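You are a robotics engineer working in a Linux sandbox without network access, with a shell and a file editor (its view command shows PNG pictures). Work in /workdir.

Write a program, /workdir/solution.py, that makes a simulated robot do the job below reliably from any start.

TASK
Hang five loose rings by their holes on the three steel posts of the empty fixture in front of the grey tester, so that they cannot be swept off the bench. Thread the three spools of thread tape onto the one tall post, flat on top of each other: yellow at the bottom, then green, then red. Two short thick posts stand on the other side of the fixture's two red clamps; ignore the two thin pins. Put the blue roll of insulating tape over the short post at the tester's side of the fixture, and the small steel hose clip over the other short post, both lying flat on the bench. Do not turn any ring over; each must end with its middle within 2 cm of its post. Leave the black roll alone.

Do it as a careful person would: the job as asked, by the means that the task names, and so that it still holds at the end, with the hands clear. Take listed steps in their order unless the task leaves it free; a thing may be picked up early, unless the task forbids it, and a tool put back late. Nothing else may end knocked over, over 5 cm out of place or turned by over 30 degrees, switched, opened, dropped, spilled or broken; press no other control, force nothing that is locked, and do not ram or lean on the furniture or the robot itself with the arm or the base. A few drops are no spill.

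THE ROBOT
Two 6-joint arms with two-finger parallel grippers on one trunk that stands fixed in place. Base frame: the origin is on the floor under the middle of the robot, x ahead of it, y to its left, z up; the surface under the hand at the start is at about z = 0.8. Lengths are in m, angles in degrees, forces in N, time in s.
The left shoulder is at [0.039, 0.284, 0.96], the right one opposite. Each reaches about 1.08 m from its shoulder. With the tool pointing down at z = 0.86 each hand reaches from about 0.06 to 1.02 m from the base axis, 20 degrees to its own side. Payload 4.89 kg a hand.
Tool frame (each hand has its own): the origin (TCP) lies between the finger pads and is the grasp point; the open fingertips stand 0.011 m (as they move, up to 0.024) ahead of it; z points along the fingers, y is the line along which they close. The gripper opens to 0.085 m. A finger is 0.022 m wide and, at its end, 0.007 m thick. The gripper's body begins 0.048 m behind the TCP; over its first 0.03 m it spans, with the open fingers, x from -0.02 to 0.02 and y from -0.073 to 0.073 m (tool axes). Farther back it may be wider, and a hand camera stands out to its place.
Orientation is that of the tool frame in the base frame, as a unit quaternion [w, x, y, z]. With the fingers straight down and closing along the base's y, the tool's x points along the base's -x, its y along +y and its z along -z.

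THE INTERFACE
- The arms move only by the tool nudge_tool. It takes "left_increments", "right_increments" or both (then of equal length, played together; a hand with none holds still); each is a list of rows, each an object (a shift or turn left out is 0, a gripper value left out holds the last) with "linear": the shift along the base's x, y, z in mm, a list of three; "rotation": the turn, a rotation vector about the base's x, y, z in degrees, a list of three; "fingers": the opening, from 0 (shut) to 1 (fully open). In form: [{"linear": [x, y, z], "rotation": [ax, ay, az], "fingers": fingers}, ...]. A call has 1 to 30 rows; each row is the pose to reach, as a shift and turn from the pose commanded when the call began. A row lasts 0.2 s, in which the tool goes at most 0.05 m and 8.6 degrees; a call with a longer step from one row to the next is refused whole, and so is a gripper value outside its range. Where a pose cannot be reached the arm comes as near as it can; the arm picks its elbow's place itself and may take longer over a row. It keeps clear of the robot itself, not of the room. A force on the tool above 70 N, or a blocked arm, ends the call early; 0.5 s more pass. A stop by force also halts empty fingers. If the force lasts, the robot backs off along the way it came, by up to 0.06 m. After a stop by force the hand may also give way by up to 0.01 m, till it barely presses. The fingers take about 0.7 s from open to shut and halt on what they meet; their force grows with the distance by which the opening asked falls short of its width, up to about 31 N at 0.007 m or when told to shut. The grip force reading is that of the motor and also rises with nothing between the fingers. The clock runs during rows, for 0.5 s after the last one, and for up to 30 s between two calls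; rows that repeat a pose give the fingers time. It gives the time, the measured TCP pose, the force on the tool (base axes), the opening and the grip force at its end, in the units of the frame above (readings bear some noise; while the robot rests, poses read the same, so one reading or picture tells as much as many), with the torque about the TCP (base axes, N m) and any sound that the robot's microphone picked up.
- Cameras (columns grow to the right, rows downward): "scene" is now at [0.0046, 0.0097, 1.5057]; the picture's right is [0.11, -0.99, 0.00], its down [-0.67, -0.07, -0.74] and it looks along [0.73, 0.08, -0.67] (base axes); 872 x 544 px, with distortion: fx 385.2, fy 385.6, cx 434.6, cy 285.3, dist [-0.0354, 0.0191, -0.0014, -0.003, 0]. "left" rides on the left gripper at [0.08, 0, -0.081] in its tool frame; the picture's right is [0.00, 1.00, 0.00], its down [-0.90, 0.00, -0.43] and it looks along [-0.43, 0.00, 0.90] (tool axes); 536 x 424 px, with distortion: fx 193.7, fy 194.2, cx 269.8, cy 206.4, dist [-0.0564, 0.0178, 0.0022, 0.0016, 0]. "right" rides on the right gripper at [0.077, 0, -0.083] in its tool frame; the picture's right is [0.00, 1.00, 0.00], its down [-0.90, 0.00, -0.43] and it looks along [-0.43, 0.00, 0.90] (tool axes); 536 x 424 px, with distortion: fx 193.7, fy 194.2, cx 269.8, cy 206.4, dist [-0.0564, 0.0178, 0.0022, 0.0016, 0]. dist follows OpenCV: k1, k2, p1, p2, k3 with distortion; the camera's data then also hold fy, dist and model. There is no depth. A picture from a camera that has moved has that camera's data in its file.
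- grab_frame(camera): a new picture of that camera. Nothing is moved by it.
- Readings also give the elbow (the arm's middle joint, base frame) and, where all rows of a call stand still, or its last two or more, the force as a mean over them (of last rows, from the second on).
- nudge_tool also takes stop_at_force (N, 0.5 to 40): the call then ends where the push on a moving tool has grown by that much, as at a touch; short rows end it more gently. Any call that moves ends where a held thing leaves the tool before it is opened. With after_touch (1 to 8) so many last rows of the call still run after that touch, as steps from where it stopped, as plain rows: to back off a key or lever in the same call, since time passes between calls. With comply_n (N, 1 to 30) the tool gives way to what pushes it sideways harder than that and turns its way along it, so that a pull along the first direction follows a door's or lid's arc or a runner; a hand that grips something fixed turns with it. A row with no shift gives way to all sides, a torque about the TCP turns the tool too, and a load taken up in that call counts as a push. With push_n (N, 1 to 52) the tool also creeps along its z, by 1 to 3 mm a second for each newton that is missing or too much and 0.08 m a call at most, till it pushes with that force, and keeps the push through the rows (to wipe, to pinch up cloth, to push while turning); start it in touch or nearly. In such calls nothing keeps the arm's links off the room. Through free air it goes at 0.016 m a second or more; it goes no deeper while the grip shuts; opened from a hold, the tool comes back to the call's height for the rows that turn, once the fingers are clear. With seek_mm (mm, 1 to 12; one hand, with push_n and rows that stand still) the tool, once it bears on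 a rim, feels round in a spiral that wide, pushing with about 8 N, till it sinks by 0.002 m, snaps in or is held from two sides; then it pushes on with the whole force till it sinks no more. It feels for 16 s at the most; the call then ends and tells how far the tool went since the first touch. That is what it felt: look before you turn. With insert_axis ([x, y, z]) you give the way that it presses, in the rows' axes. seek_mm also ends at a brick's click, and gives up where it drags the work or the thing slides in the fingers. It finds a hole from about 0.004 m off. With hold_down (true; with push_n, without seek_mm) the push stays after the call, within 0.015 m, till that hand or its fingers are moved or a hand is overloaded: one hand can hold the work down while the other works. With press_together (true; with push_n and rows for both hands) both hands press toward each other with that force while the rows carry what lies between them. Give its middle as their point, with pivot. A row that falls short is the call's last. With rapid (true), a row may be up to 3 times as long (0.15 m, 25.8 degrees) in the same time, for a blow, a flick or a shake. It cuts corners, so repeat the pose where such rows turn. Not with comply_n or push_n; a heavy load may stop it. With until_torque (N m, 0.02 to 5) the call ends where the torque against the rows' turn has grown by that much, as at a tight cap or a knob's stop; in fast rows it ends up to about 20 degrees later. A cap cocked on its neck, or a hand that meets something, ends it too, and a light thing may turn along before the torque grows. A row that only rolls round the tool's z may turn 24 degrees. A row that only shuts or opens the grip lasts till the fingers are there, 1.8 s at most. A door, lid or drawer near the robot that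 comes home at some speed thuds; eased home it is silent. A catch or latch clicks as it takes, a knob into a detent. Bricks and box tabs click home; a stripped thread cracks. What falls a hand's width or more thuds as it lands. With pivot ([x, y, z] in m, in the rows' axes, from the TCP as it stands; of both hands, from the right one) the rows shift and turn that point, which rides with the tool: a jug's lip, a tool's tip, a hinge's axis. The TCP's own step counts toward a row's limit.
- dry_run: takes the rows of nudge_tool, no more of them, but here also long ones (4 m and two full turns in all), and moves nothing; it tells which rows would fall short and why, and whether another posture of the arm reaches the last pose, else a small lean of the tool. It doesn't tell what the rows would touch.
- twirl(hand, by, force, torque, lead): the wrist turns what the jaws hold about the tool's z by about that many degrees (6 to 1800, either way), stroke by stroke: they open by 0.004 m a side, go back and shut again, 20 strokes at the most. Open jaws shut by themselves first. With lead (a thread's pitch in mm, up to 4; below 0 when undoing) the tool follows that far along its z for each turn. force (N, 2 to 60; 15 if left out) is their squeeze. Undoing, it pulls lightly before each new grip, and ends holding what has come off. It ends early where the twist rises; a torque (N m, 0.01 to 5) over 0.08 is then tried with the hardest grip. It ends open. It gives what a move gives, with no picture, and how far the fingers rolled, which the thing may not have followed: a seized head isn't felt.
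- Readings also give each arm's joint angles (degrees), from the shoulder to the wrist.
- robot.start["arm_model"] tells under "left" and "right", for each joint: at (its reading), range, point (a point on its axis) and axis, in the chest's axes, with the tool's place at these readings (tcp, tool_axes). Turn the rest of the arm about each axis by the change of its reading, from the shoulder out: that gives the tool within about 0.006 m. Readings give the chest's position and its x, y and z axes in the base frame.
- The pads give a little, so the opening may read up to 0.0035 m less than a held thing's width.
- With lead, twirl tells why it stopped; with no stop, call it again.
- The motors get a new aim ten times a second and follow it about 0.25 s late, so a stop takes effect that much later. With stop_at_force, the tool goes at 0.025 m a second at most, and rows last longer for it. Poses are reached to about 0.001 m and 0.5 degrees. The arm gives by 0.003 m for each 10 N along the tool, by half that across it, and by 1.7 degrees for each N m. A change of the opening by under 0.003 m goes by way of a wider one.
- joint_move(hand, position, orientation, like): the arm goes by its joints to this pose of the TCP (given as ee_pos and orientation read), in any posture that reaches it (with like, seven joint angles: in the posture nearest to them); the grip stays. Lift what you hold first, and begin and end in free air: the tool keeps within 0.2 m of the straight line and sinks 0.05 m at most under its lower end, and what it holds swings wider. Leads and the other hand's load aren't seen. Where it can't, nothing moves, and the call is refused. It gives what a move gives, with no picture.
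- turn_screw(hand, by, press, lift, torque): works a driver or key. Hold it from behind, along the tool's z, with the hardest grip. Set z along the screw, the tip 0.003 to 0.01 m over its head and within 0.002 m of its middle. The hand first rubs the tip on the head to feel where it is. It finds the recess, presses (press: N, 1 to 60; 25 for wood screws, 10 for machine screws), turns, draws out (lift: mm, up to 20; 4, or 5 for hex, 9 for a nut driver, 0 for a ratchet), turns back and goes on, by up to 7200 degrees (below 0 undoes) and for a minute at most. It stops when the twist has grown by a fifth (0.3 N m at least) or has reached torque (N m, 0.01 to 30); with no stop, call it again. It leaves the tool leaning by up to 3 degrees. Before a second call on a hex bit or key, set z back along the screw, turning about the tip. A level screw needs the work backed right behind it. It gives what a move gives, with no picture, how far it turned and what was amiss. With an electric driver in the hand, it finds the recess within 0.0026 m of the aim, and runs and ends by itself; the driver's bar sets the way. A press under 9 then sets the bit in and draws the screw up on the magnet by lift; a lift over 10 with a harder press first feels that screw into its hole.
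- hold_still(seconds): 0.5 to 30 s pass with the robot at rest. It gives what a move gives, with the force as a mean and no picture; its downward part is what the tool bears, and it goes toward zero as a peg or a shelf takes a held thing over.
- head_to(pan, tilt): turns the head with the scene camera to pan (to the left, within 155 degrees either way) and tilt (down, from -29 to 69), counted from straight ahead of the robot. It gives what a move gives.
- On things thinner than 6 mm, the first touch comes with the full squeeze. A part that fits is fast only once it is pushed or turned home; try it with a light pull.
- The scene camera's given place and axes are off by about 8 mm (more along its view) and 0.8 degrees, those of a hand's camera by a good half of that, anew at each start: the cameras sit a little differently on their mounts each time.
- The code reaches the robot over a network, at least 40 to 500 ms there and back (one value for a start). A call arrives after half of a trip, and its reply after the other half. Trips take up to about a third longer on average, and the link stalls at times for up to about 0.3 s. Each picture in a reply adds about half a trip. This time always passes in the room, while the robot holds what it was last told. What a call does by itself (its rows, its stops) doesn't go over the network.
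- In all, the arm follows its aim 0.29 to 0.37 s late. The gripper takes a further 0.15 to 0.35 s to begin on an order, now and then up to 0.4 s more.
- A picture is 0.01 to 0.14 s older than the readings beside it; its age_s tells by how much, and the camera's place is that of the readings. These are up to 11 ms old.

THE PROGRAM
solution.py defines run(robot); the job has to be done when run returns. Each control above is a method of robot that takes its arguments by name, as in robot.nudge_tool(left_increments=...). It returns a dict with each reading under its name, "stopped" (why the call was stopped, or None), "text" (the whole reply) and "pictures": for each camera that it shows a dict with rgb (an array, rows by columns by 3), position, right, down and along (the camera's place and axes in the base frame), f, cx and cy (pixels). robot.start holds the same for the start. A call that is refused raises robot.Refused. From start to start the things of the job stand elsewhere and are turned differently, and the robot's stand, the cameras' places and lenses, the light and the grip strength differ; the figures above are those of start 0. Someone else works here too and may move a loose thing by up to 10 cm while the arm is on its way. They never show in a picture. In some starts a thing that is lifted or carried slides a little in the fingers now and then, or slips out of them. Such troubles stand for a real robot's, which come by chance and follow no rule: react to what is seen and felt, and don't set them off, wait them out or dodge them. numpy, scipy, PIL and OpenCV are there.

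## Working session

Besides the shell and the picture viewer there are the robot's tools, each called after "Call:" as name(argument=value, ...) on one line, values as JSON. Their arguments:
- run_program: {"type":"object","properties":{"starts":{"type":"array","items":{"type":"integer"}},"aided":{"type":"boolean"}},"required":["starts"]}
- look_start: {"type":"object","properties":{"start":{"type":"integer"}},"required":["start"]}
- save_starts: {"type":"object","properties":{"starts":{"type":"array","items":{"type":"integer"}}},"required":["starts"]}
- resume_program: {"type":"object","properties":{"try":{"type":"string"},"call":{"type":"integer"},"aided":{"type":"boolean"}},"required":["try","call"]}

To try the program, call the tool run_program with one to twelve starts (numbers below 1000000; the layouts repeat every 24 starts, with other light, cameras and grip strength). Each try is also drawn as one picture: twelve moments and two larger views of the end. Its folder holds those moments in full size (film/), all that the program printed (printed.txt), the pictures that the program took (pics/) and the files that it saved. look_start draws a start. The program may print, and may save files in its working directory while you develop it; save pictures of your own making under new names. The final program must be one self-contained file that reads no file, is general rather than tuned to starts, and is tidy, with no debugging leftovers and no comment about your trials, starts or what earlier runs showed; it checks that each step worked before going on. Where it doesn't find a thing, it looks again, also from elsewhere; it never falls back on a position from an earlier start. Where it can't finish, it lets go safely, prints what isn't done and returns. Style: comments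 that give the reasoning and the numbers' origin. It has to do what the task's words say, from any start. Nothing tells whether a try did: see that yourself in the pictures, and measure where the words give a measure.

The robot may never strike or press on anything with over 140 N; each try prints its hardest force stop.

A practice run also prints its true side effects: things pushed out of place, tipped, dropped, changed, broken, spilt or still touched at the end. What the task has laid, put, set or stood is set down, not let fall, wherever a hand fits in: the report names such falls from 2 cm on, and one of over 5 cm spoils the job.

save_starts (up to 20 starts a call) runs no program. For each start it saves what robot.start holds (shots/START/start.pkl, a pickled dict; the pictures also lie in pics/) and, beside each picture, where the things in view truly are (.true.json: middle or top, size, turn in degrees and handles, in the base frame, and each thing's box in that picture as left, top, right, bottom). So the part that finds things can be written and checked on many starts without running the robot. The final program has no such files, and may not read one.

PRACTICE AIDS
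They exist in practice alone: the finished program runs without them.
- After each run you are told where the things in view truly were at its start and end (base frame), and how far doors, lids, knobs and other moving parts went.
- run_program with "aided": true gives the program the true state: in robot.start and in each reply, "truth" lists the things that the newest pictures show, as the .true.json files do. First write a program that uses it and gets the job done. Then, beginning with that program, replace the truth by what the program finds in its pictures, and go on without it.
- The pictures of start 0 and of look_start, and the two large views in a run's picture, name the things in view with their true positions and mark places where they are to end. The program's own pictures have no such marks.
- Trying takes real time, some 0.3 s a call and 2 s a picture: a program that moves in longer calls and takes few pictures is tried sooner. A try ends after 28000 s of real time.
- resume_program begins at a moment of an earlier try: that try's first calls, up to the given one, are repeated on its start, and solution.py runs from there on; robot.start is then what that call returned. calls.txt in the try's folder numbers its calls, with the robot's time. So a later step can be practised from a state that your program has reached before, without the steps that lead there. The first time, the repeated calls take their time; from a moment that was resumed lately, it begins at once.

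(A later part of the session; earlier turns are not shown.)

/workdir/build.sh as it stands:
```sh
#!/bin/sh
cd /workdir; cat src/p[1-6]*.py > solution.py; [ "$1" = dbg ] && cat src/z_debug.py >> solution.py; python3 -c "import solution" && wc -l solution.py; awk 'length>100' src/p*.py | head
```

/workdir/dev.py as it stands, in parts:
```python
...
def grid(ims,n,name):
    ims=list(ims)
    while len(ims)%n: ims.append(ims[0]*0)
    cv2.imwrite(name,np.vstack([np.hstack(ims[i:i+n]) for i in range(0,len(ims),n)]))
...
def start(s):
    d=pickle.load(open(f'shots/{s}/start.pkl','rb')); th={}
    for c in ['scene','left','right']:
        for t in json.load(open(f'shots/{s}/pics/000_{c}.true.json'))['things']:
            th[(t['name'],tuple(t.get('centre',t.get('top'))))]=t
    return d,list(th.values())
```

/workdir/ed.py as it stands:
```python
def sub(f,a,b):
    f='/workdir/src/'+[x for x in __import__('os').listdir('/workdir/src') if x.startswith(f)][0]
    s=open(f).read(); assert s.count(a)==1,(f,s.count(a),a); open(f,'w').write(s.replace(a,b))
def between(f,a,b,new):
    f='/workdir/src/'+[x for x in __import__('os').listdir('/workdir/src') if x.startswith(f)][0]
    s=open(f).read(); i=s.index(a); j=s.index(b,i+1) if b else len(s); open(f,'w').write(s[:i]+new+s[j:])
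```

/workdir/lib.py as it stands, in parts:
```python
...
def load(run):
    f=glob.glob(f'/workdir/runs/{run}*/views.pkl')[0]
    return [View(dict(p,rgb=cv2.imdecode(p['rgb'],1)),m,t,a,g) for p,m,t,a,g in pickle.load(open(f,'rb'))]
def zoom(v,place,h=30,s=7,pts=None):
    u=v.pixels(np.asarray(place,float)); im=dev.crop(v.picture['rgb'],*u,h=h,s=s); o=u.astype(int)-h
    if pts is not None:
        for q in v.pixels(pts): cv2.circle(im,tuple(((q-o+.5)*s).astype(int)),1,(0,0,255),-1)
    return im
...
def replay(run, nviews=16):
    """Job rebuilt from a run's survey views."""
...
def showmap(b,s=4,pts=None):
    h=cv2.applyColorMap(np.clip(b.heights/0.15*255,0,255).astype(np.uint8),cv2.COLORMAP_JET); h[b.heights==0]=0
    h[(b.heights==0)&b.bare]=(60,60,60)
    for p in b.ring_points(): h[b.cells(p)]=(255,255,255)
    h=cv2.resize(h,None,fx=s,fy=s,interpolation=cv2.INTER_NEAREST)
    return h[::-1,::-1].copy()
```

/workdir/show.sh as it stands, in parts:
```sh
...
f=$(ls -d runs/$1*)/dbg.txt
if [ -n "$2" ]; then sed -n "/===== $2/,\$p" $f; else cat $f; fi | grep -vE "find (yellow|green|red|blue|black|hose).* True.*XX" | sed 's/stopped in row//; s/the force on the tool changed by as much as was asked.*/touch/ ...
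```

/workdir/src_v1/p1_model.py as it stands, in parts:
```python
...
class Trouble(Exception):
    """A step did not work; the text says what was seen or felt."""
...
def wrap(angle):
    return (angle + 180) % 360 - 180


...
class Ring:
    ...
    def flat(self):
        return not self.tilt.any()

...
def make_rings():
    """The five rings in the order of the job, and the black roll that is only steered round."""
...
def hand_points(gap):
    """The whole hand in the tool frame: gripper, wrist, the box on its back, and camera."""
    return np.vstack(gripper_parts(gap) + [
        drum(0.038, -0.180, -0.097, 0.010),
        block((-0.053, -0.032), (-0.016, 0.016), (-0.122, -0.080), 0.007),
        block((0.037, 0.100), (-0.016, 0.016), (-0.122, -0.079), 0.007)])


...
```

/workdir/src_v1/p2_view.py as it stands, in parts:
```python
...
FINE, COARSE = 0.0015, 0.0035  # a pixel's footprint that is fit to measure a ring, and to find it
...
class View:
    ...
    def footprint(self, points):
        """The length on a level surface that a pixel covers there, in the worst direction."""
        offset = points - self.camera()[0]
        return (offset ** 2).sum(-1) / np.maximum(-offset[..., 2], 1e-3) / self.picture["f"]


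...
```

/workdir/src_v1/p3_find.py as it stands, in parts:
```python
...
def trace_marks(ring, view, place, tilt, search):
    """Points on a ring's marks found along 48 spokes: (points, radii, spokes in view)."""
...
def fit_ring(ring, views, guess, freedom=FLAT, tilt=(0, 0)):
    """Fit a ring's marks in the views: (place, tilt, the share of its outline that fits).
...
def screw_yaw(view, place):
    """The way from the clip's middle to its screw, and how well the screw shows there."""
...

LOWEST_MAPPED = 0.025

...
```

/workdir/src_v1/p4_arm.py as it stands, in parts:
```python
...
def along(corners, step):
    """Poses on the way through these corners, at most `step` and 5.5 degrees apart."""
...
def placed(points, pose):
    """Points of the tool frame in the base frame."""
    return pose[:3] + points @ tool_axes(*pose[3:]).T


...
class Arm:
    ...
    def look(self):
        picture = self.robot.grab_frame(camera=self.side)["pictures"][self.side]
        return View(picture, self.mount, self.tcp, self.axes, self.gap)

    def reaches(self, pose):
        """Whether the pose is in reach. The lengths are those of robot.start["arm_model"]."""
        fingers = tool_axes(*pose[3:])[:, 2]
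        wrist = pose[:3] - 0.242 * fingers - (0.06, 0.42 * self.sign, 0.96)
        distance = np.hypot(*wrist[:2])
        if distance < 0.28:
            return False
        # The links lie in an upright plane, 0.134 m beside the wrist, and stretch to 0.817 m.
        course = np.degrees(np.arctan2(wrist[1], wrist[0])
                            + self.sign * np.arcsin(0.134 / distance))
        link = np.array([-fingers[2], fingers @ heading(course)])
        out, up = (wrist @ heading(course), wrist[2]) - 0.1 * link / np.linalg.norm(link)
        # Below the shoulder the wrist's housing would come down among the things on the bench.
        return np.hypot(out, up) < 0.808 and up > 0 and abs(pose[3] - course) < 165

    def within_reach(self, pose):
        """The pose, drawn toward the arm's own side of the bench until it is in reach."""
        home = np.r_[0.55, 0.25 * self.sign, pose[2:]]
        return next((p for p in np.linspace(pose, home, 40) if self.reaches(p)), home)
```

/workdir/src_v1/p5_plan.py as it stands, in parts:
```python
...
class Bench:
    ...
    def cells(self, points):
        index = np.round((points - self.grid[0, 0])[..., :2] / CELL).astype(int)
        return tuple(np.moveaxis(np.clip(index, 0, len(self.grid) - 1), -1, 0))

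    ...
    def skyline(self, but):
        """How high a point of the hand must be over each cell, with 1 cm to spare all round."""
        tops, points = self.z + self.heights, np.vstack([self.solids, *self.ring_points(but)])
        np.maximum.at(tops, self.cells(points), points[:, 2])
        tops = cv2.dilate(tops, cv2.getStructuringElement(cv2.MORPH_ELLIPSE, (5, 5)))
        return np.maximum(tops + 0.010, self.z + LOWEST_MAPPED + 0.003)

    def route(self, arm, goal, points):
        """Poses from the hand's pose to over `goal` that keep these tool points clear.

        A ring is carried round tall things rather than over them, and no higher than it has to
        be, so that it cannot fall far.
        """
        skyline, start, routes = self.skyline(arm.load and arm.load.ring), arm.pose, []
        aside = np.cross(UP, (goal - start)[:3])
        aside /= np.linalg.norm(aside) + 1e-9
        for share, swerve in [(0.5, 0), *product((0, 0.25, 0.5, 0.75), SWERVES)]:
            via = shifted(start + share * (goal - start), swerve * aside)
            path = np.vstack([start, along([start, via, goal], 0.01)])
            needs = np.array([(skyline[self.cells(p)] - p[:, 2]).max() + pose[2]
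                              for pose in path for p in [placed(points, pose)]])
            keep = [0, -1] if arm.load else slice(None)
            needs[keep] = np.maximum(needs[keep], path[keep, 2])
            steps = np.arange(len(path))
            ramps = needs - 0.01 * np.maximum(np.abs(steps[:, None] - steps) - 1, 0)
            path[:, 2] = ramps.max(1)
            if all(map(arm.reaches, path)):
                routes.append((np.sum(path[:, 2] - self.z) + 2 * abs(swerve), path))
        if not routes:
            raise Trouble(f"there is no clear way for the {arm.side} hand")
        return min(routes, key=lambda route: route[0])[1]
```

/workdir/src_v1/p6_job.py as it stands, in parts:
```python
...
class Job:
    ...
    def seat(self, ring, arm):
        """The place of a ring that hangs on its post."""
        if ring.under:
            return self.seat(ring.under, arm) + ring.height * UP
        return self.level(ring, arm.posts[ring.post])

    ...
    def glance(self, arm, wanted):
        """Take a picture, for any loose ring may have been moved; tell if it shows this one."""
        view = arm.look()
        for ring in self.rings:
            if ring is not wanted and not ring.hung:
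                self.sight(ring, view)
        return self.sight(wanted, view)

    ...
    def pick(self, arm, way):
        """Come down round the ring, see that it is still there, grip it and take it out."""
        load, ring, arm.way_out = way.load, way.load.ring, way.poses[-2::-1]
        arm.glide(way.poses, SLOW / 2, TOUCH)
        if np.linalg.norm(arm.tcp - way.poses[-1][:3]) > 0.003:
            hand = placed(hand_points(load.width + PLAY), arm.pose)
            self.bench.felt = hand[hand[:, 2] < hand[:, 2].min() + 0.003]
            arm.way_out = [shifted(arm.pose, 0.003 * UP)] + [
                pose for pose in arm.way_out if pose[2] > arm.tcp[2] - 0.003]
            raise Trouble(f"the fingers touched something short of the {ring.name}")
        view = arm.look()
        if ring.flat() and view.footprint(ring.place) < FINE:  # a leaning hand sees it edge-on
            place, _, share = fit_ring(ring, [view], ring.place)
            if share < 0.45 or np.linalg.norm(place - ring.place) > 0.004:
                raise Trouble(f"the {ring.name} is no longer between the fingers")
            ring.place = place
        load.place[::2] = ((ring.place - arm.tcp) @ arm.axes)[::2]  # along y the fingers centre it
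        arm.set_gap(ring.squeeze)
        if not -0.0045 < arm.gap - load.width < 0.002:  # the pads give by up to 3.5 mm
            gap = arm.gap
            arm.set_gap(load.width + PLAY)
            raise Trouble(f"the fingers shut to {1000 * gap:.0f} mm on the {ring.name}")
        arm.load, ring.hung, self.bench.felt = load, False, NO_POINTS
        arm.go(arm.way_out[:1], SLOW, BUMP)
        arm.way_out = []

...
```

```bash
cd /workdir && cat > t12.py <<'E'
from lib import *
V=load('011_start71'); clip=make_rings()[4]; clip.place=np.array([0.6906,-0.1997,0.8079])
ims=[]
for i in (40,41,43,45):
    v=V[i]; pts=trace_marks(clip,v,clip.place,(0,0),0.002)[0]; print(v.footprint(clip.place),fit_ring(clip,[v],clip.place),screw_yaw(v,clip.place))
    ims+= [zoom(v,clip.place,h=24,s=6,pts=pts)]
dev.grid(ims,4,'v/a.png')
job,V=replay('011_start34'); b=job.bench; arm=job.arms[1]
arm.pose=np.array([0.36,-0.52,1.12,0,0]); seat=job.seat(job.rings[3],arm)
goal=arm.within_reach(np.r_[seat[:2],b.z+.13,-20,0]); print(seat,goal)
sky=b.skyline(None); pts=hand_points(0.085)
for p in along([arm.pose,goal],0.03):
    q=placed(pts,p); n=(sky[b.cells(q)]-q[:,2]).max()+p[2]; print(p.round(3),round(n,3),arm.reaches(p),arm.reaches(np.r_[p[:2],max(n,p[2]),p[3:]]))
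cv2.imwrite('v/b.png',showmap(b,3))
E
python3 t12.py | cut -c1-200 | awk 'NR<6 || NR>20'
```

```text
0.0010542612138665002 (array([ 0.6909, -0.1995,  0.8079]), array([-0., -0.]), np.float64(0.75)) (np.float64(-84.0), np.float32(0.5534131))
0.0010819476049791221 (array([ 0.6909, -0.2013,  0.8079]), array([-0., -0.]), np.float64(0.3541666666666667)) (np.float64(-90.0), np.float32(0.59595674))
0.0010835477010323975 (array([ 0.6909, -0.2014,  0.8079]), array([-0., -0.]), np.float64(0.4375)) (np.float64(-90.0), np.float32(0.52435946))
0.0010888885781786147 (array([ 0.6907, -0.2011,  0.8079]), array([-0., -0.]), np.float64(0.4166666666666667)) (np.float64(-88.0), np.float32(0.5158192))
[ 0.9045 -0.0537  0.8187] [  0.8772  -0.0688   0.9297 -20.       0.    ]
[  0.705  -0.219   0.993 -13.333   0.   ] 0.839 True True
[  0.726  -0.2     0.985 -14.167   0.   ] 0.839 True True
[  0.748  -0.182   0.977 -15.      0.   ] 0.839 True True
[  0.769  -0.163   0.969 -15.833   0.   ] 0.839 True True
[  0.791  -0.144   0.961 -16.667   0.   ] 0.839 True True
[  0.813  -0.125   0.953 -17.5     0.   ] 0.839 True True
[  0.834  -0.106   0.946 -18.333   0.   ] 0.839 True True
[  0.856  -0.088   0.938 -19.167   0.   ] 0.839 True True
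[  0.877  -0.069   0.93  -20.      0.   ] 0.843 True True
```

View /workdir/v/a.png

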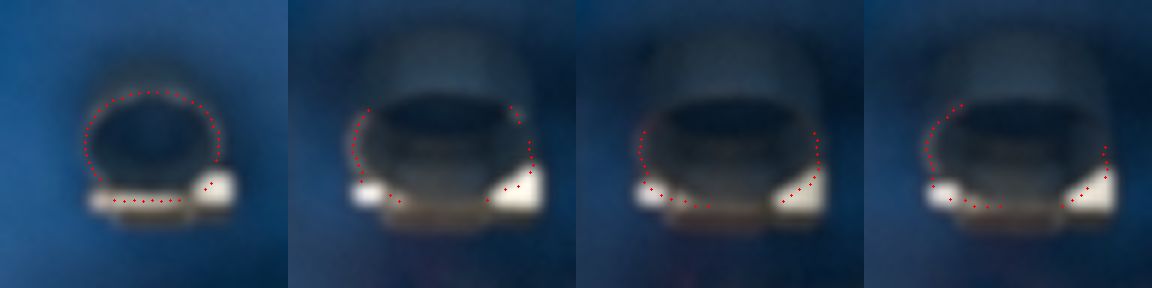

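```bash
cd /workdir && python3 - <<'E'
from ed import *
sub('p3','LOWEST_MAPPED = 0.025','''def still_there(ring, view):
    """Whether a close view shows a flat ring within 4 mm of its place, which is then refined."""
    place, _, share = fit_ring(ring, [view], ring.place)
    if share > 0.55 and np.linalg.norm(place - ring.place) < 0.004:
        ring.place = place
        return True
    yaw, plain = screw_yaw(view, ring.place)  # in shade the clip's rim fades, but not its screw
    return ring.is_clip and plain > 0.4 and abs(wrap(yaw - ring.yaw)) < 15


LOWEST_MAPPED = 0.025''')
between('p6','        view = arm.look()\n        if ring.flat() and','        load.place[::2]','''        view = arm.look()  # a hand that leans far sees the ring edge-on, and only feels it
        if ring.flat() and view.footprint(ring.place) < FINE and not still_there(ring, view):
            raise Trouble(f"the {ring.name} is no longer between the fingers")
''')
sub('p4','''    def reaches(self, pose):
        """Whether the pose is in reach. The lengths are those of robot.start["arm_model"]."""''','''    def reaches(self, pose, spare=0.010):
        """Whether the pose is in reach. The lengths are those of robot.start["arm_model"]."""''')
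sub('p4','np.hypot(out, up) < 0.808 and','np.hypot(out, up) < 0.817 - spare and')
sub('p5','if all(map(arm.reaches, path)):','if all(arm.reaches(pose, 0.003) for pose in path[1:]):')
E
./build.sh dbg; for r in 010_start35 010_start47 011_start26 011_start36 011_start37 011_start71; do echo == $r; grep -B4 -A7 "TROUBLE.*left the fingers" runs/$r/dbg.txt | grep -vE "find .* False|find black" | sed 's/stopped in row//' | cut -c1-135 | grep -E "picked|route|stop|TROUBLE|plan|load|0\.[12][0-9]* True"; done
```

```text
1376 solution.py
== 010_start35
 323  266 picked gap 0.0511 held [-0.4  0.   7.2] F0.97
 323  266   route 35 z 0.886 0.896
 329  270   stop left [ 0.6716 -0.0522  0.8502] [0.3, -0.7, 0.7] 0.0442  10 (left hand): the held thing left the tool; the commanded po
 329  270 TROUBLE the green spool left the fingers 
 331  272 plan green spool left [   0.672   -0.053    0.822 -130.       0.   ] room 10 w 54 back 0 True
 336  276   find green spool 0.17 True [ 0.6532 -0.0633  0.8148] [0. 0.] 0.0 F0.96
== 010_start47
 439  427 picked gap 0.0599 held [-0.1  0.   0.9] F1.00
 440  427   route 44 z 0.848 0.852
 454  446   stop right [ 0.8268 -0.0212  0.8527] [-0.3, -0.8, 0.7] 0.0517  20 (right hand): the held thing left the tool; the commanded
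 454  446 TROUBLE the blue roll left the fingers 
 455  448 plan blue roll right [ 0.827 -0.021  0.82  30.     0.   ] room 10 w 62 back 0 True
 462  451   find blue roll 0.17 True [ 0.81   -0.0314  0.8187] [0. 0.] 0.0 F1.00
 463  451 plan blue roll right [ 0.81  -0.031  0.82  20.     0.   ] room 10 w 62 back 0 True
== 011_start26
 437  284 picked gap 0.0537 held [0.3 0.  7.3] F0.93
 438  284   route 53 z 0.851 0.887
 443  290   stop left [0.4747 0.0063 0.8506] [-0.1, -0.1, 0.4] 0.0446  11 (left hand): the held thing left the tool; the commanded pose
 443  290 TROUBLE the green spool left the fingers 
 445  292 plan green spool left [   0.475    0.007    0.822 -110.       0.   ] room 10 w 54 back 0 True
 452  296   find green spool 0.2 True [ 0.4653 -0.0133  0.8147] [0. 0.] 0.0 F0.96
 452  296 plan green spool left [   0.465   -0.013    0.822 -110.       0.   ] room 10 w 54 back 0 True
== 011_start36
 489  335 picked gap 0.0536 held [-0.   0.   6.9] F0.96
 489  335   route 25 z 0.853 0.887
 494  340   stop left [0.5898 0.1697 0.8509] [0.0, 0.4, -0.1] 0.0445  9 (left hand): the held thing left the tool; the commanded pose i
 494  340 TROUBLE the red spool left the fingers 
 496  342 plan red spool left [  0.59    0.17    0.822 -80.      0.   ] room 10 w 54 back 0 True
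 501  346   find red spool 0.19 True [0.5761 0.1508 0.8149] [0. 0.] 0.0 F0.99
 502  346 plan red spool left [  0.576   0.151   0.822 -80.      0.   ] room 10 w 54 back 0 True
== 011_start37
 350  171 picked gap 0.0498 held [0.8 0.  6.8] F0.98
 352  171   route 35 z 0.849 0.886
 355  174   stop left [0.4359 0.2813 0.8493] [-0.6, 0.1, 0.4] 0.0437  4 (left hand): the held thing left the tool; the commanded pose i
 355  174 TROUBLE the yellow spool left the fingers 
 357  176 plan yellow spool left [   0.436    0.282    0.822 -140.       0.   ] room 10 w 54 back 0 True
 365  179   find yellow spool 0.2 True [0.413  0.2839 0.8147] [0. 0.] 0.0 F0.96
 366  179 plan yellow spool left [   0.413    0.284    0.822 -140.       0.   ] room 10 w 54 back 0 True
 631  480 picked gap 0.0184 held [-4.   0.  17.7] F0.98
 633  480   route 37 z 0.853 0.857
 637  487   stop right [0.6844 0.0113 0.8535] [0.4, -0.4, -0.1] 0.0092  20 (right hand): the held thing left the tool; the commanded po
 637  487 TROUBLE the hose clip left the fingers 
 638  488 plan hose clip right [  0.689   0.007   0.826 -86.      0.   ] room 10 w 19 back 0 True
 660  514   find hose clip 0.27 True [0.6628 0.0245 0.8077] [0. 0.] 18.0 F0.46 L0.61(z2 t39) F0.98
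== 011_start71
 562  456 picked gap 0.0603 held [0.2 0.  1. ] F1.00
 563  456   route 37 z 0.848 0.852
 572  469   stop right [ 0.738  -0.0935  0.8474] [-0.2, 0.5, -0.7] 0.0523  4 (right hand): the held thing left the tool; the commanded 
 572  469 TROUBLE the blue roll left the fingers 
 573  470 plan blue roll right [ 0.738 -0.094  0.82  20.     0.   ] room 10 w 62 back 0 True
 578  475   find blue roll 0.19 True [ 0.7256 -0.1067  0.8189] [0. 0.] 0.0 F1.00
 579  475 plan blue roll right [ 0.726 -0.107  0.82  20.     0.   ] room 10 w 62 back 0 True
```

```bash
cd /workdir; cat build.sh; ./build.sh; wc -l solution.py src/*.py; ls runs
```

```text
#!/bin/sh
cd /workdir; cat src/p[1-6]*.py > solution.py; [ "$1" = dbg ] && cat src/z_debug.py >> solution.py; python3 -c "import solution" && wc -l solution.py; awk 'length>100' src/p*.py | head
1312 solution.py
  1312 solution.py
   190 src/p1_model.py
   188 src/p2_view.py
   246 src/p3_find.py
   149 src/p4_arm.py
   196 src/p5_plan.py
   343 src/p6_job.py
    38 src/x_exp1.py
    29 src/x_exp2.py
    64 src/z_debug.py
  2755 total
003_start0
004_start0
005_start23
005_start4
006_start0
007_start0
008_start12
008_start42
008_start6
009_start42
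010_start24
010_start28
010_start32
010_start35
010_start38
010_start47
011_start25
011_start26
011_start27
011_start29
011_start30
011_start31
011_start33
011_start34
011_start36
011_start37
011_start52
011_start71
```

```bash
cd /workdir; cat src/p1_model.py src/p2_view.py
```

```text
"""Hang five rings on the posts of the test fixture.

The two hand cameras do all the looking. The program surveys the bench, finds the fixture by
its clamps, corrects each camera's mount on the bench's own texture, and maps what stands in
the way. Each ring is then gripped from outside, carried low, measured in the fingers, lowered
over its post until it bears, and looked at again once it is free.

Lengths are in metres and angles in degrees. A ring's place is the middle of its top face.
"""
from collections import namedtuple
from functools import lru_cache
from itertools import groupby, product

import cv2
import numpy as np
from scipy import ndimage
from scipy.optimize import least_squares
from scipy.spatial import cKDTree
from scipy.spatial.transform import Rotation

UP = np.array([0.0, 0.0, 1.0])


class Trouble(Exception):
    """A step did not work; the text says what was seen or felt."""


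# ------------------------------------------------------------------------------- shapes

def heading(angle):
    """The level unit vector at this angle from the base's x."""
    return np.array([np.cos(np.radians(angle)), np.sin(np.radians(angle)), 0.0])


def turn(angle):
    """The matrix that turns about the vertical."""
    return np.array([heading(angle), heading(angle + 90), UP]).T


def wrap(angle):
    return (angle + 180) % 360 - 180


def spaced(low, high, step):
    return np.linspace(low, high, int(np.ceil(abs(high - low) / step)) + 1)


def block(xs, ys, zs, step=0.004):
    """Points on the surface of a box that spans these ranges."""
    grid = np.stack(np.meshgrid(*(spaced(*r, step) for r in (xs, ys, zs)), indexing="ij"), -1)
    skin = np.ones(grid.shape[:3], bool)
    skin[1:-1, 1:-1, 1:-1] = False
    return grid[skin]


def bar(start, end, across, width, thickness, step=0.004):
    """Points on a box from start to end, with its width along the unit vector `across`."""
    along = np.subtract(end, start)
    length = np.linalg.norm(along)
    axes = np.array([along / length, across, np.cross(along / length, across)])
    return start + block((0, length), (-width / 2, width / 2),
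                         (-thickness / 2, thickness / 2), step) @ axes


def drum(radius, low, high, step=0.004):
    """Points on the wall of an upright cylinder."""
    rim = [radius * heading(a) for a in spaced(0, 360, np.degrees(step / radius))]
    return np.vstack([rim + z * UP for z in spaced(low, high, step)])


# --------------------------------------------------------------------------- the things
# All sizes in this section were measured on the things in calibrated hand-camera pictures.

# The fixture's own frame lies on the bench midway between its clamps, with x toward the
# tester. Each post is given by the middle of its top.
POSTS = {"tall": (-0.020, 0.097, 0.055), "far": (0.043, -0.053, 0.022),
         "near": (-0.044, -0.053, 0.022)}
POST_RADIUS = 0.005
NUT = 0.004  # the height of the nut at the foot of each post
HANDLE = (0.129, 0.0, 0.072)  # the middle of the rear clamp's red handle
CLAMP_FOOT = (0.080, 0.0, 0.005)


def clamp_points():
    """The two open clamps and the two thin pins; one half is the other turned round."""
    y = (0, 1, 0)
    half = np.vstack([
        block((0.067, 0.094), (-0.021, 0.021), (0, 0.008)),  # foot with its screws
        block((0.067, 0.096), (-0.008, 0.008), (0, 0.030)),  # body
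        bar((0.093, 0, 0.014), (0.116, 0, 0.052), y, 0.016, 0.020),  # lever
        bar((0.118, 0, 0.055), (0.141, 0, 0.087), y, 0.016, 0.024),  # handle
        block((0.066, 0.082), (-0.007, 0.007), (0.030, 0.064)),  # raised arm
        block((0.054, 0.088), (-0.007, 0.007), (0.046, 0.064)),  # spindle
        drum(0.002, 0, 0.016) + (0.040, 0.029, 0)])  # thin pin
    return np.vstack([half, half @ turn(180).T])


class Ring:
    """A loose ring: its shape, its looks, and where it was last seen.

    `marks` are the circles on its top face that are measured: a radius, and whether the
    `tint` channel rises (+1) or falls (-1) outward there, or peaks (0).
    """

    def __init__(self, name, tint, radius, hole, height, marks, post=None, under=None):
        self.name, self.tint, self.marks = name, tint, marks
        self.radius, self.hole, self.height = radius, hole, height
        self.post, self.under = post, under
        self.is_clip = len(marks) == 1
        self.squeeze = 2 * radius - 0.010  # the opening asked for; 7 mm short gives full force
        self.place, self.tilt = None, np.zeros(2)
        self.yaw = 0.0  # the way from the clip's middle to its screw
        self.hung = False

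    def flat(self):
        return not self.tilt.any()

    def body(self):
        """Points on its outside, from the middle of its top face."""
        points = np.vstack([drum(r, -self.height, 0) for r in (self.hole, self.radius)])
        if self.is_clip:
            points = np.vstack([points, block(*CLIP_SCREW, (-self.height, 0)) @ turn(self.yaw).T])
        return points


CLIP_SCREW = ((0.0095, 0.0165), (-0.009, 0.013))  # screw and housing: outward, sideways


def make_rings():
    """The five rings in the order of the job, and the black roll that is only steered round."""
    spool = (0.027, 0.012, 0.015, [(0.0122, 1), (0.027, -1)])
    roll = ("pale", 0.031, 0.0165, 0.019, [(0.0172, 1), (0.0203, -1)])  # marks: cardboard core
    yellow = Ring("yellow spool", "yellow", *spool, "tall")
    green = Ring("green spool", "green", *spool, "tall", yellow)
    red = Ring("red spool", "red", *spool, "tall", green)
    blue = Ring("blue roll", *roll, "far")
    clip = Ring("hose clip", "pale", 0.0095, 0.0088, 0.008, [(0.0092, 0)], "near")
    return [yellow, green, red, blue, clip, Ring("black roll", *roll)]


# -------------------------------------------------------------------------- the gripper

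OPEN = 0.085
PAD_HALF_WIDTH = 0.011
PLAY = 0.014  # by how much the fingers stand wider than a ring that they come down on


def tip_ahead(gap):
    """How far the fingertips stand ahead of the TCP.

    They swing on 57.5 mm links, which gives the stated 11 mm when open and 24 mm when shut.
    """
    return np.sqrt(0.0575 ** 2 - (gap / 2 - 0.0055) ** 2) - 0.0331


def gripper_parts(gap):
    """The convex parts that the hand's own camera can see, as points in the tool frame.

    The sizes are the stated ones, filled in from side views of the gripper.
    """
    y, tip, x = gap / 2, tip_ahead(gap), (1, 0, 0)
    pad = (-PAD_HALF_WIDTH, PAD_HALF_WIDTH)
    finger = [
        block(pad, (y, y + 0.007), (tip - 0.038, tip)),
        block(pad, (y + 0.007, y + 0.0135), (tip - 0.038, tip - 0.008), 0.007),
        block((-0.0135, 0.0135), (y, y + 0.016), (tip - 0.052, tip - 0.037), 0.007),
        block((-0.0135, 0.0135), (y + 0.016, y + 0.031), (tip - 0.057, tip - 0.042), 0.007),
        bar((0, y + 0.008, tip - 0.047), (0, 0.013, -0.077), x, 0.038, 0.013, 0.007),
        bar((0, y + 0.025, tip - 0.049), (0, 0.061, tip - 0.101), x, 0.027, 0.014, 0.007)]
    palm = block((-0.016, 0.016), (-0.042, 0.042), (-0.097, -0.048), 0.007)
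    return finger + [part * (1, -1, 1) for part in finger] + [palm]


@lru_cache(maxsize=None)
def hand_points(gap):
    """The whole hand in the tool frame: gripper, wrist, the box on its back, and camera."""
    return np.vstack(gripper_parts(gap) + [
        drum(0.038, -0.180, -0.097, 0.010),
        block((-0.053, -0.032), (-0.016, 0.016), (-0.122, -0.080), 0.007),
        block((0.037, 0.100), (-0.016, 0.016), (-0.122, -0.079), 0.007)])


def tool_axes(yaw, lean):
    """The tool's orientation: fingers down, then leant toward `yaw`, camera trailing.

    The fingers always close along a level line, so a ring gripped flat stays flat at any yaw.
    """
    c, s = np.cos(np.radians(lean)), np.sin(np.radians(lean))
    return turn(yaw) @ np.array([[-c, 0, s], [0, 1, 0], [-s, 0, -c]])


# ----------------------------------------------------------------------------- pictures

FINE, COARSE = 0.0015, 0.0035  # a pixel's footprint that is fit to measure a ring, and to find it


def ground_grid(middle, half, step, z):
    """A level square of points; rows run along the base's x and columns along its y."""
    line = np.arange(-round(half / step), round(half / step) + 1) * step
    return np.stack(np.broadcast_arrays(middle[0] + line[:, None], middle[1] + line, z), -1)


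class View:
    """One picture from a hand camera, with the geometry to measure in it."""

    def __init__(self, picture, mount, tcp, axes, gap):
        self.picture, self.tcp, self.axes, self.gap = picture, tcp, axes, gap
        self.mount = mount  # shift and turn of the camera on its mount, shared by the hand
        self.frame = np.array([picture[k] for k in ("right", "down", "along")])
        # The stated principal point counts from the pixels' corners, OpenCV from their middles.
        self.lens = np.array([[picture["f"], 0, picture["cx"] - 0.5],
                              [0, picture["fy"], picture["cy"] - 0.5], [0, 0, 1]])
        self.hidden = None
        self.mask_gripper()

    def camera(self, mount=None):
        mount = self.mount if mount is None else mount
        return (self.picture["position"] + mount[:3] @ self.frame,
                Rotation.from_rotvec(mount[3:]).as_matrix().T @ self.frame)

    def pixels(self, points, mount=None):
        eye, frame = self.camera(mount)
        local = (points - eye) @ frame.T
        depth = np.maximum(local[..., 2], 1e-3)  # what is behind the lens lands far outside
        x, y = (np.clip(local[..., i] / depth, -3, 3) for i in (0, 1))
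        k1, k2, p1, p2, k3 = self.picture["dist"]
        r2 = x * x + y * y
        gain = 1 + r2 * (k1 + r2 * (k2 + r2 * k3))
        bent = np.stack([x * gain + 2 * p1 * x * y + p2 * (r2 + 2 * x * x),
                         y * gain + 2 * p2 * x * y + p1 * (r2 + 2 * y * y)], -1)
        return bent * self.lens.diagonal()[:2] + self.lens[:2, 2]

    def on_plane(self, points, origin, normal=UP, mount=None):
        """Slide points along their lines of sight onto a plane.

        With `mount`, the same pixels are traced for that mount instead of the present one.
        """
        eye, frame = self.camera()
        sight = (points - eye) @ frame.T
        eye, frame = self.camera(mount)
        sight = sight @ frame
        return eye + sight * ((origin - eye) @ normal / (sight @ normal))[..., None]

    def mask_gripper(self):
        """Mark the pixels that the gripper covers; a mount 6 mm off moves them by 12 px."""
        mask = np.zeros(self.picture["rgb"].shape[:2], np.uint8)
        for part in gripper_parts(self.gap):
            outline = cv2.convexHull(self.pixels(self.tcp + part @ self.axes.T).astype(np.float32))
            cv2.fillConvexPoly(mask, outline.round().astype(np.int32), 1)
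        grow = 3 if self.mount.any() else 25
        self.hidden = cv2.dilate(mask, np.ones((grow, grow), np.uint8)) > 0

    def channel(self, name):
        """One number a pixel that sets a kind of thing off against the blue bench."""
        r, g, b = np.moveaxis(self.picture["rgb"].astype(np.float32), -1, 0)
        if name == "yellow":
            return np.minimum(r, g) - b
        if name == "green":
            return g - np.maximum(r, b)
        if name == "red":
            return r - np.maximum(g, b) - np.maximum(g - b, 0)
        if name == "pale":  # steel and cardboard; the bench is darkest in red
            return 0.7 * r + 0.3 * g
        blueness = (b - r) / (b + 20)  # bench 0.5 to 0.9, grey things under 0.2
        if name == "blue":
            return blueness
        bench = (blueness > 0.38) & (b > 75) & (b > g)
        return cv2.erode(bench.astype(np.float32), np.ones((3, 3), np.uint8))

    def sample(self, name, points):
        """A channel at a 2-D array of points; NaN where the camera does not see them."""
        image = np.where(self.hidden, np.float32("nan"), self.channel(name))
        where = self.pixels(points).astype(np.float32)
        return cv2.remap(image, where, None, cv2.INTER_LINEAR, borderValue=np.nan)

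    def footprint(self, points):
        """The length on a level surface that a pixel covers there, in the worst direction."""
        offset = points - self.camera()[0]
        return (offset ** 2).sum(-1) / np.maximum(-offset[..., 2], 1e-3) / self.picture["f"]


def mean_seen(maps, fewest=1):
    """The mean over the views that see each point; 0 where too few do."""
    total = count = 0
    for values in maps:
        total, count = total + np.nan_to_num(values), count + np.isfinite(values)
    return np.where(count >= fewest, total / np.maximum(count, 1), 0).astype(np.float32)


def correlate(image, template, weight, faint):
    """Normalised correlation with a template; NaN where under 60 % of it is in view.

    Contrast as low as `faint` is taken for grain and scores little.
    """
    seen = np.isfinite(image)
    if not seen.any():
        return image
    image = np.where(seen, image - np.median(image[seen]), 0).astype(np.float32)
    weight = (weight / weight.sum()).astype(np.float32)
    variance = cv2.filter2D(image ** 2, -1, weight) - cv2.filter2D(image, -1, weight) ** 2
    spread = np.sqrt(np.maximum(variance, 0) + faint ** 2)
    spread[cv2.filter2D(seen.astype(np.float32), -1, weight) < 0.6] = np.nan
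    template = template - (template * weight).sum()
    kernel = template * weight / np.sqrt((template ** 2 * weight).sum())
    return cv2.filter2D(image, -1, kernel.astype(np.float32)) / spread


def peaks(score, apart, least):
    """The (row, column) of local maxima over `least`, best first."""
    found = np.argwhere((score == ndimage.maximum_filter(score, apart)) & (score > least))
    return sorted(map(tuple, found), key=lambda cell: -score[cell])


# -------------------------------------------------------------------- camera calibration

def match_texture(views, middle, search):
    """Pairs of points in two views that show the same patch of the bench near `middle`."""
    step, patch = 0.001, 11  # 23 mm patches hold a few scratches or specks
    grid = ground_grid(middle, 0.22, step, middle[2])
    images, usable = [], []
    for view in views:
        image = np.log(view.sample("pale", grid) + 20)
        seen = np.isfinite(image) & (view.footprint(grid) < 0.004)
        image = np.nan_to_num(image, nan=4.5)
        # Glare wanders with the viewpoint, but is smooth: keep the fine detail only.
        detail = cv2.GaussianBlur(image, (0, 0), 0.9) - cv2.GaussianBlur(image, (0, 0), 3)
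        images.append(np.tanh(detail / 0.06))
        usable.append(cv2.erode(seen.astype(np.uint8), np.ones((29, 29)), borderValue=0))
    pairs, wide = [], patch + search
    for i, first in enumerate(images):
        corners = cv2.goodFeaturesToTrack(first, 150, 0.003, 14, mask=usable[i], blockSize=15)
        corners = [] if corners is None else corners.reshape(-1, 2).astype(int)
        for j, second in enumerate(images):
            found = []
            for c, r in corners if j != i else ():
                if not (usable[j][r, c] and wide <= min(r, c) and max(r, c) < len(grid) - wide):
                    continue
                score = cv2.matchTemplate(
                    second[r - wide:r + wide + 1, c - wide:c + wide + 1],
                    first[r - patch:r + patch + 1, c - patch:c + patch + 1], cv2.TM_CCOEFF_NORMED)
                _, best, _, (u, v) = cv2.minMaxLoc(score)
                if best > 0.65 and 0 < min(u, v) and max(u, v) < 2 * search:
                    shift = [v + vertex(*score[v - 1:v + 2, u]) - search,
                             u + vertex(*score[v, u - 1:u + 2]) - search, 0]
                    found.append((grid[r, c], grid[r, c] + step * np.array(shift)))
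            if found:
                pairs.append((views[i], views[j], *np.swapaxes(found, 0, 1)))
    return pairs


def vertex(before, peak, after):
    """Where the parabola through three samples tops, from the middle one."""
    return 0.5 * (before - after) / min(before - 2 * peak + after, -1e-9)


def calibrate(views, middle):
    """Correct the views' common mount until they agree on the bench; tell whether they do.

    The stated mount is some 5 mm and half a degree off, more than the clip's play on its post.
    """
    def misses(mount):  # in pixels: lengths on the bench would reward a shrunken world
        return np.concatenate([
            b.pixels(a.on_plane(in_a, middle, mount=mount), mount) - b.pixels(in_b)
            for a, b, in_a, in_b in pairs]).ravel()

    shared = views[0].mount
    for search, scales in ((22, (3, 1, 0.3)), (4, (0.25,))):
        pairs, mount = match_texture(views, middle, search), shared.copy()
        if not pairs:
            return False
        for scale in scales:  # a robust loss drops what stands above the bench
            mount = least_squares(misses, mount, loss="cauchy", f_scale=scale, x_scale=0.001).x
        agree = np.linalg.norm(misses(mount).reshape(-1, 2), axis=1) < 0.6
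        shared[:] = mount
        for view in views:
            view.mask_gripper()
    return agree.sum() > 100 and agree.mean() > 0.5 and np.linalg.norm(shared[:3]) < 0.025
```

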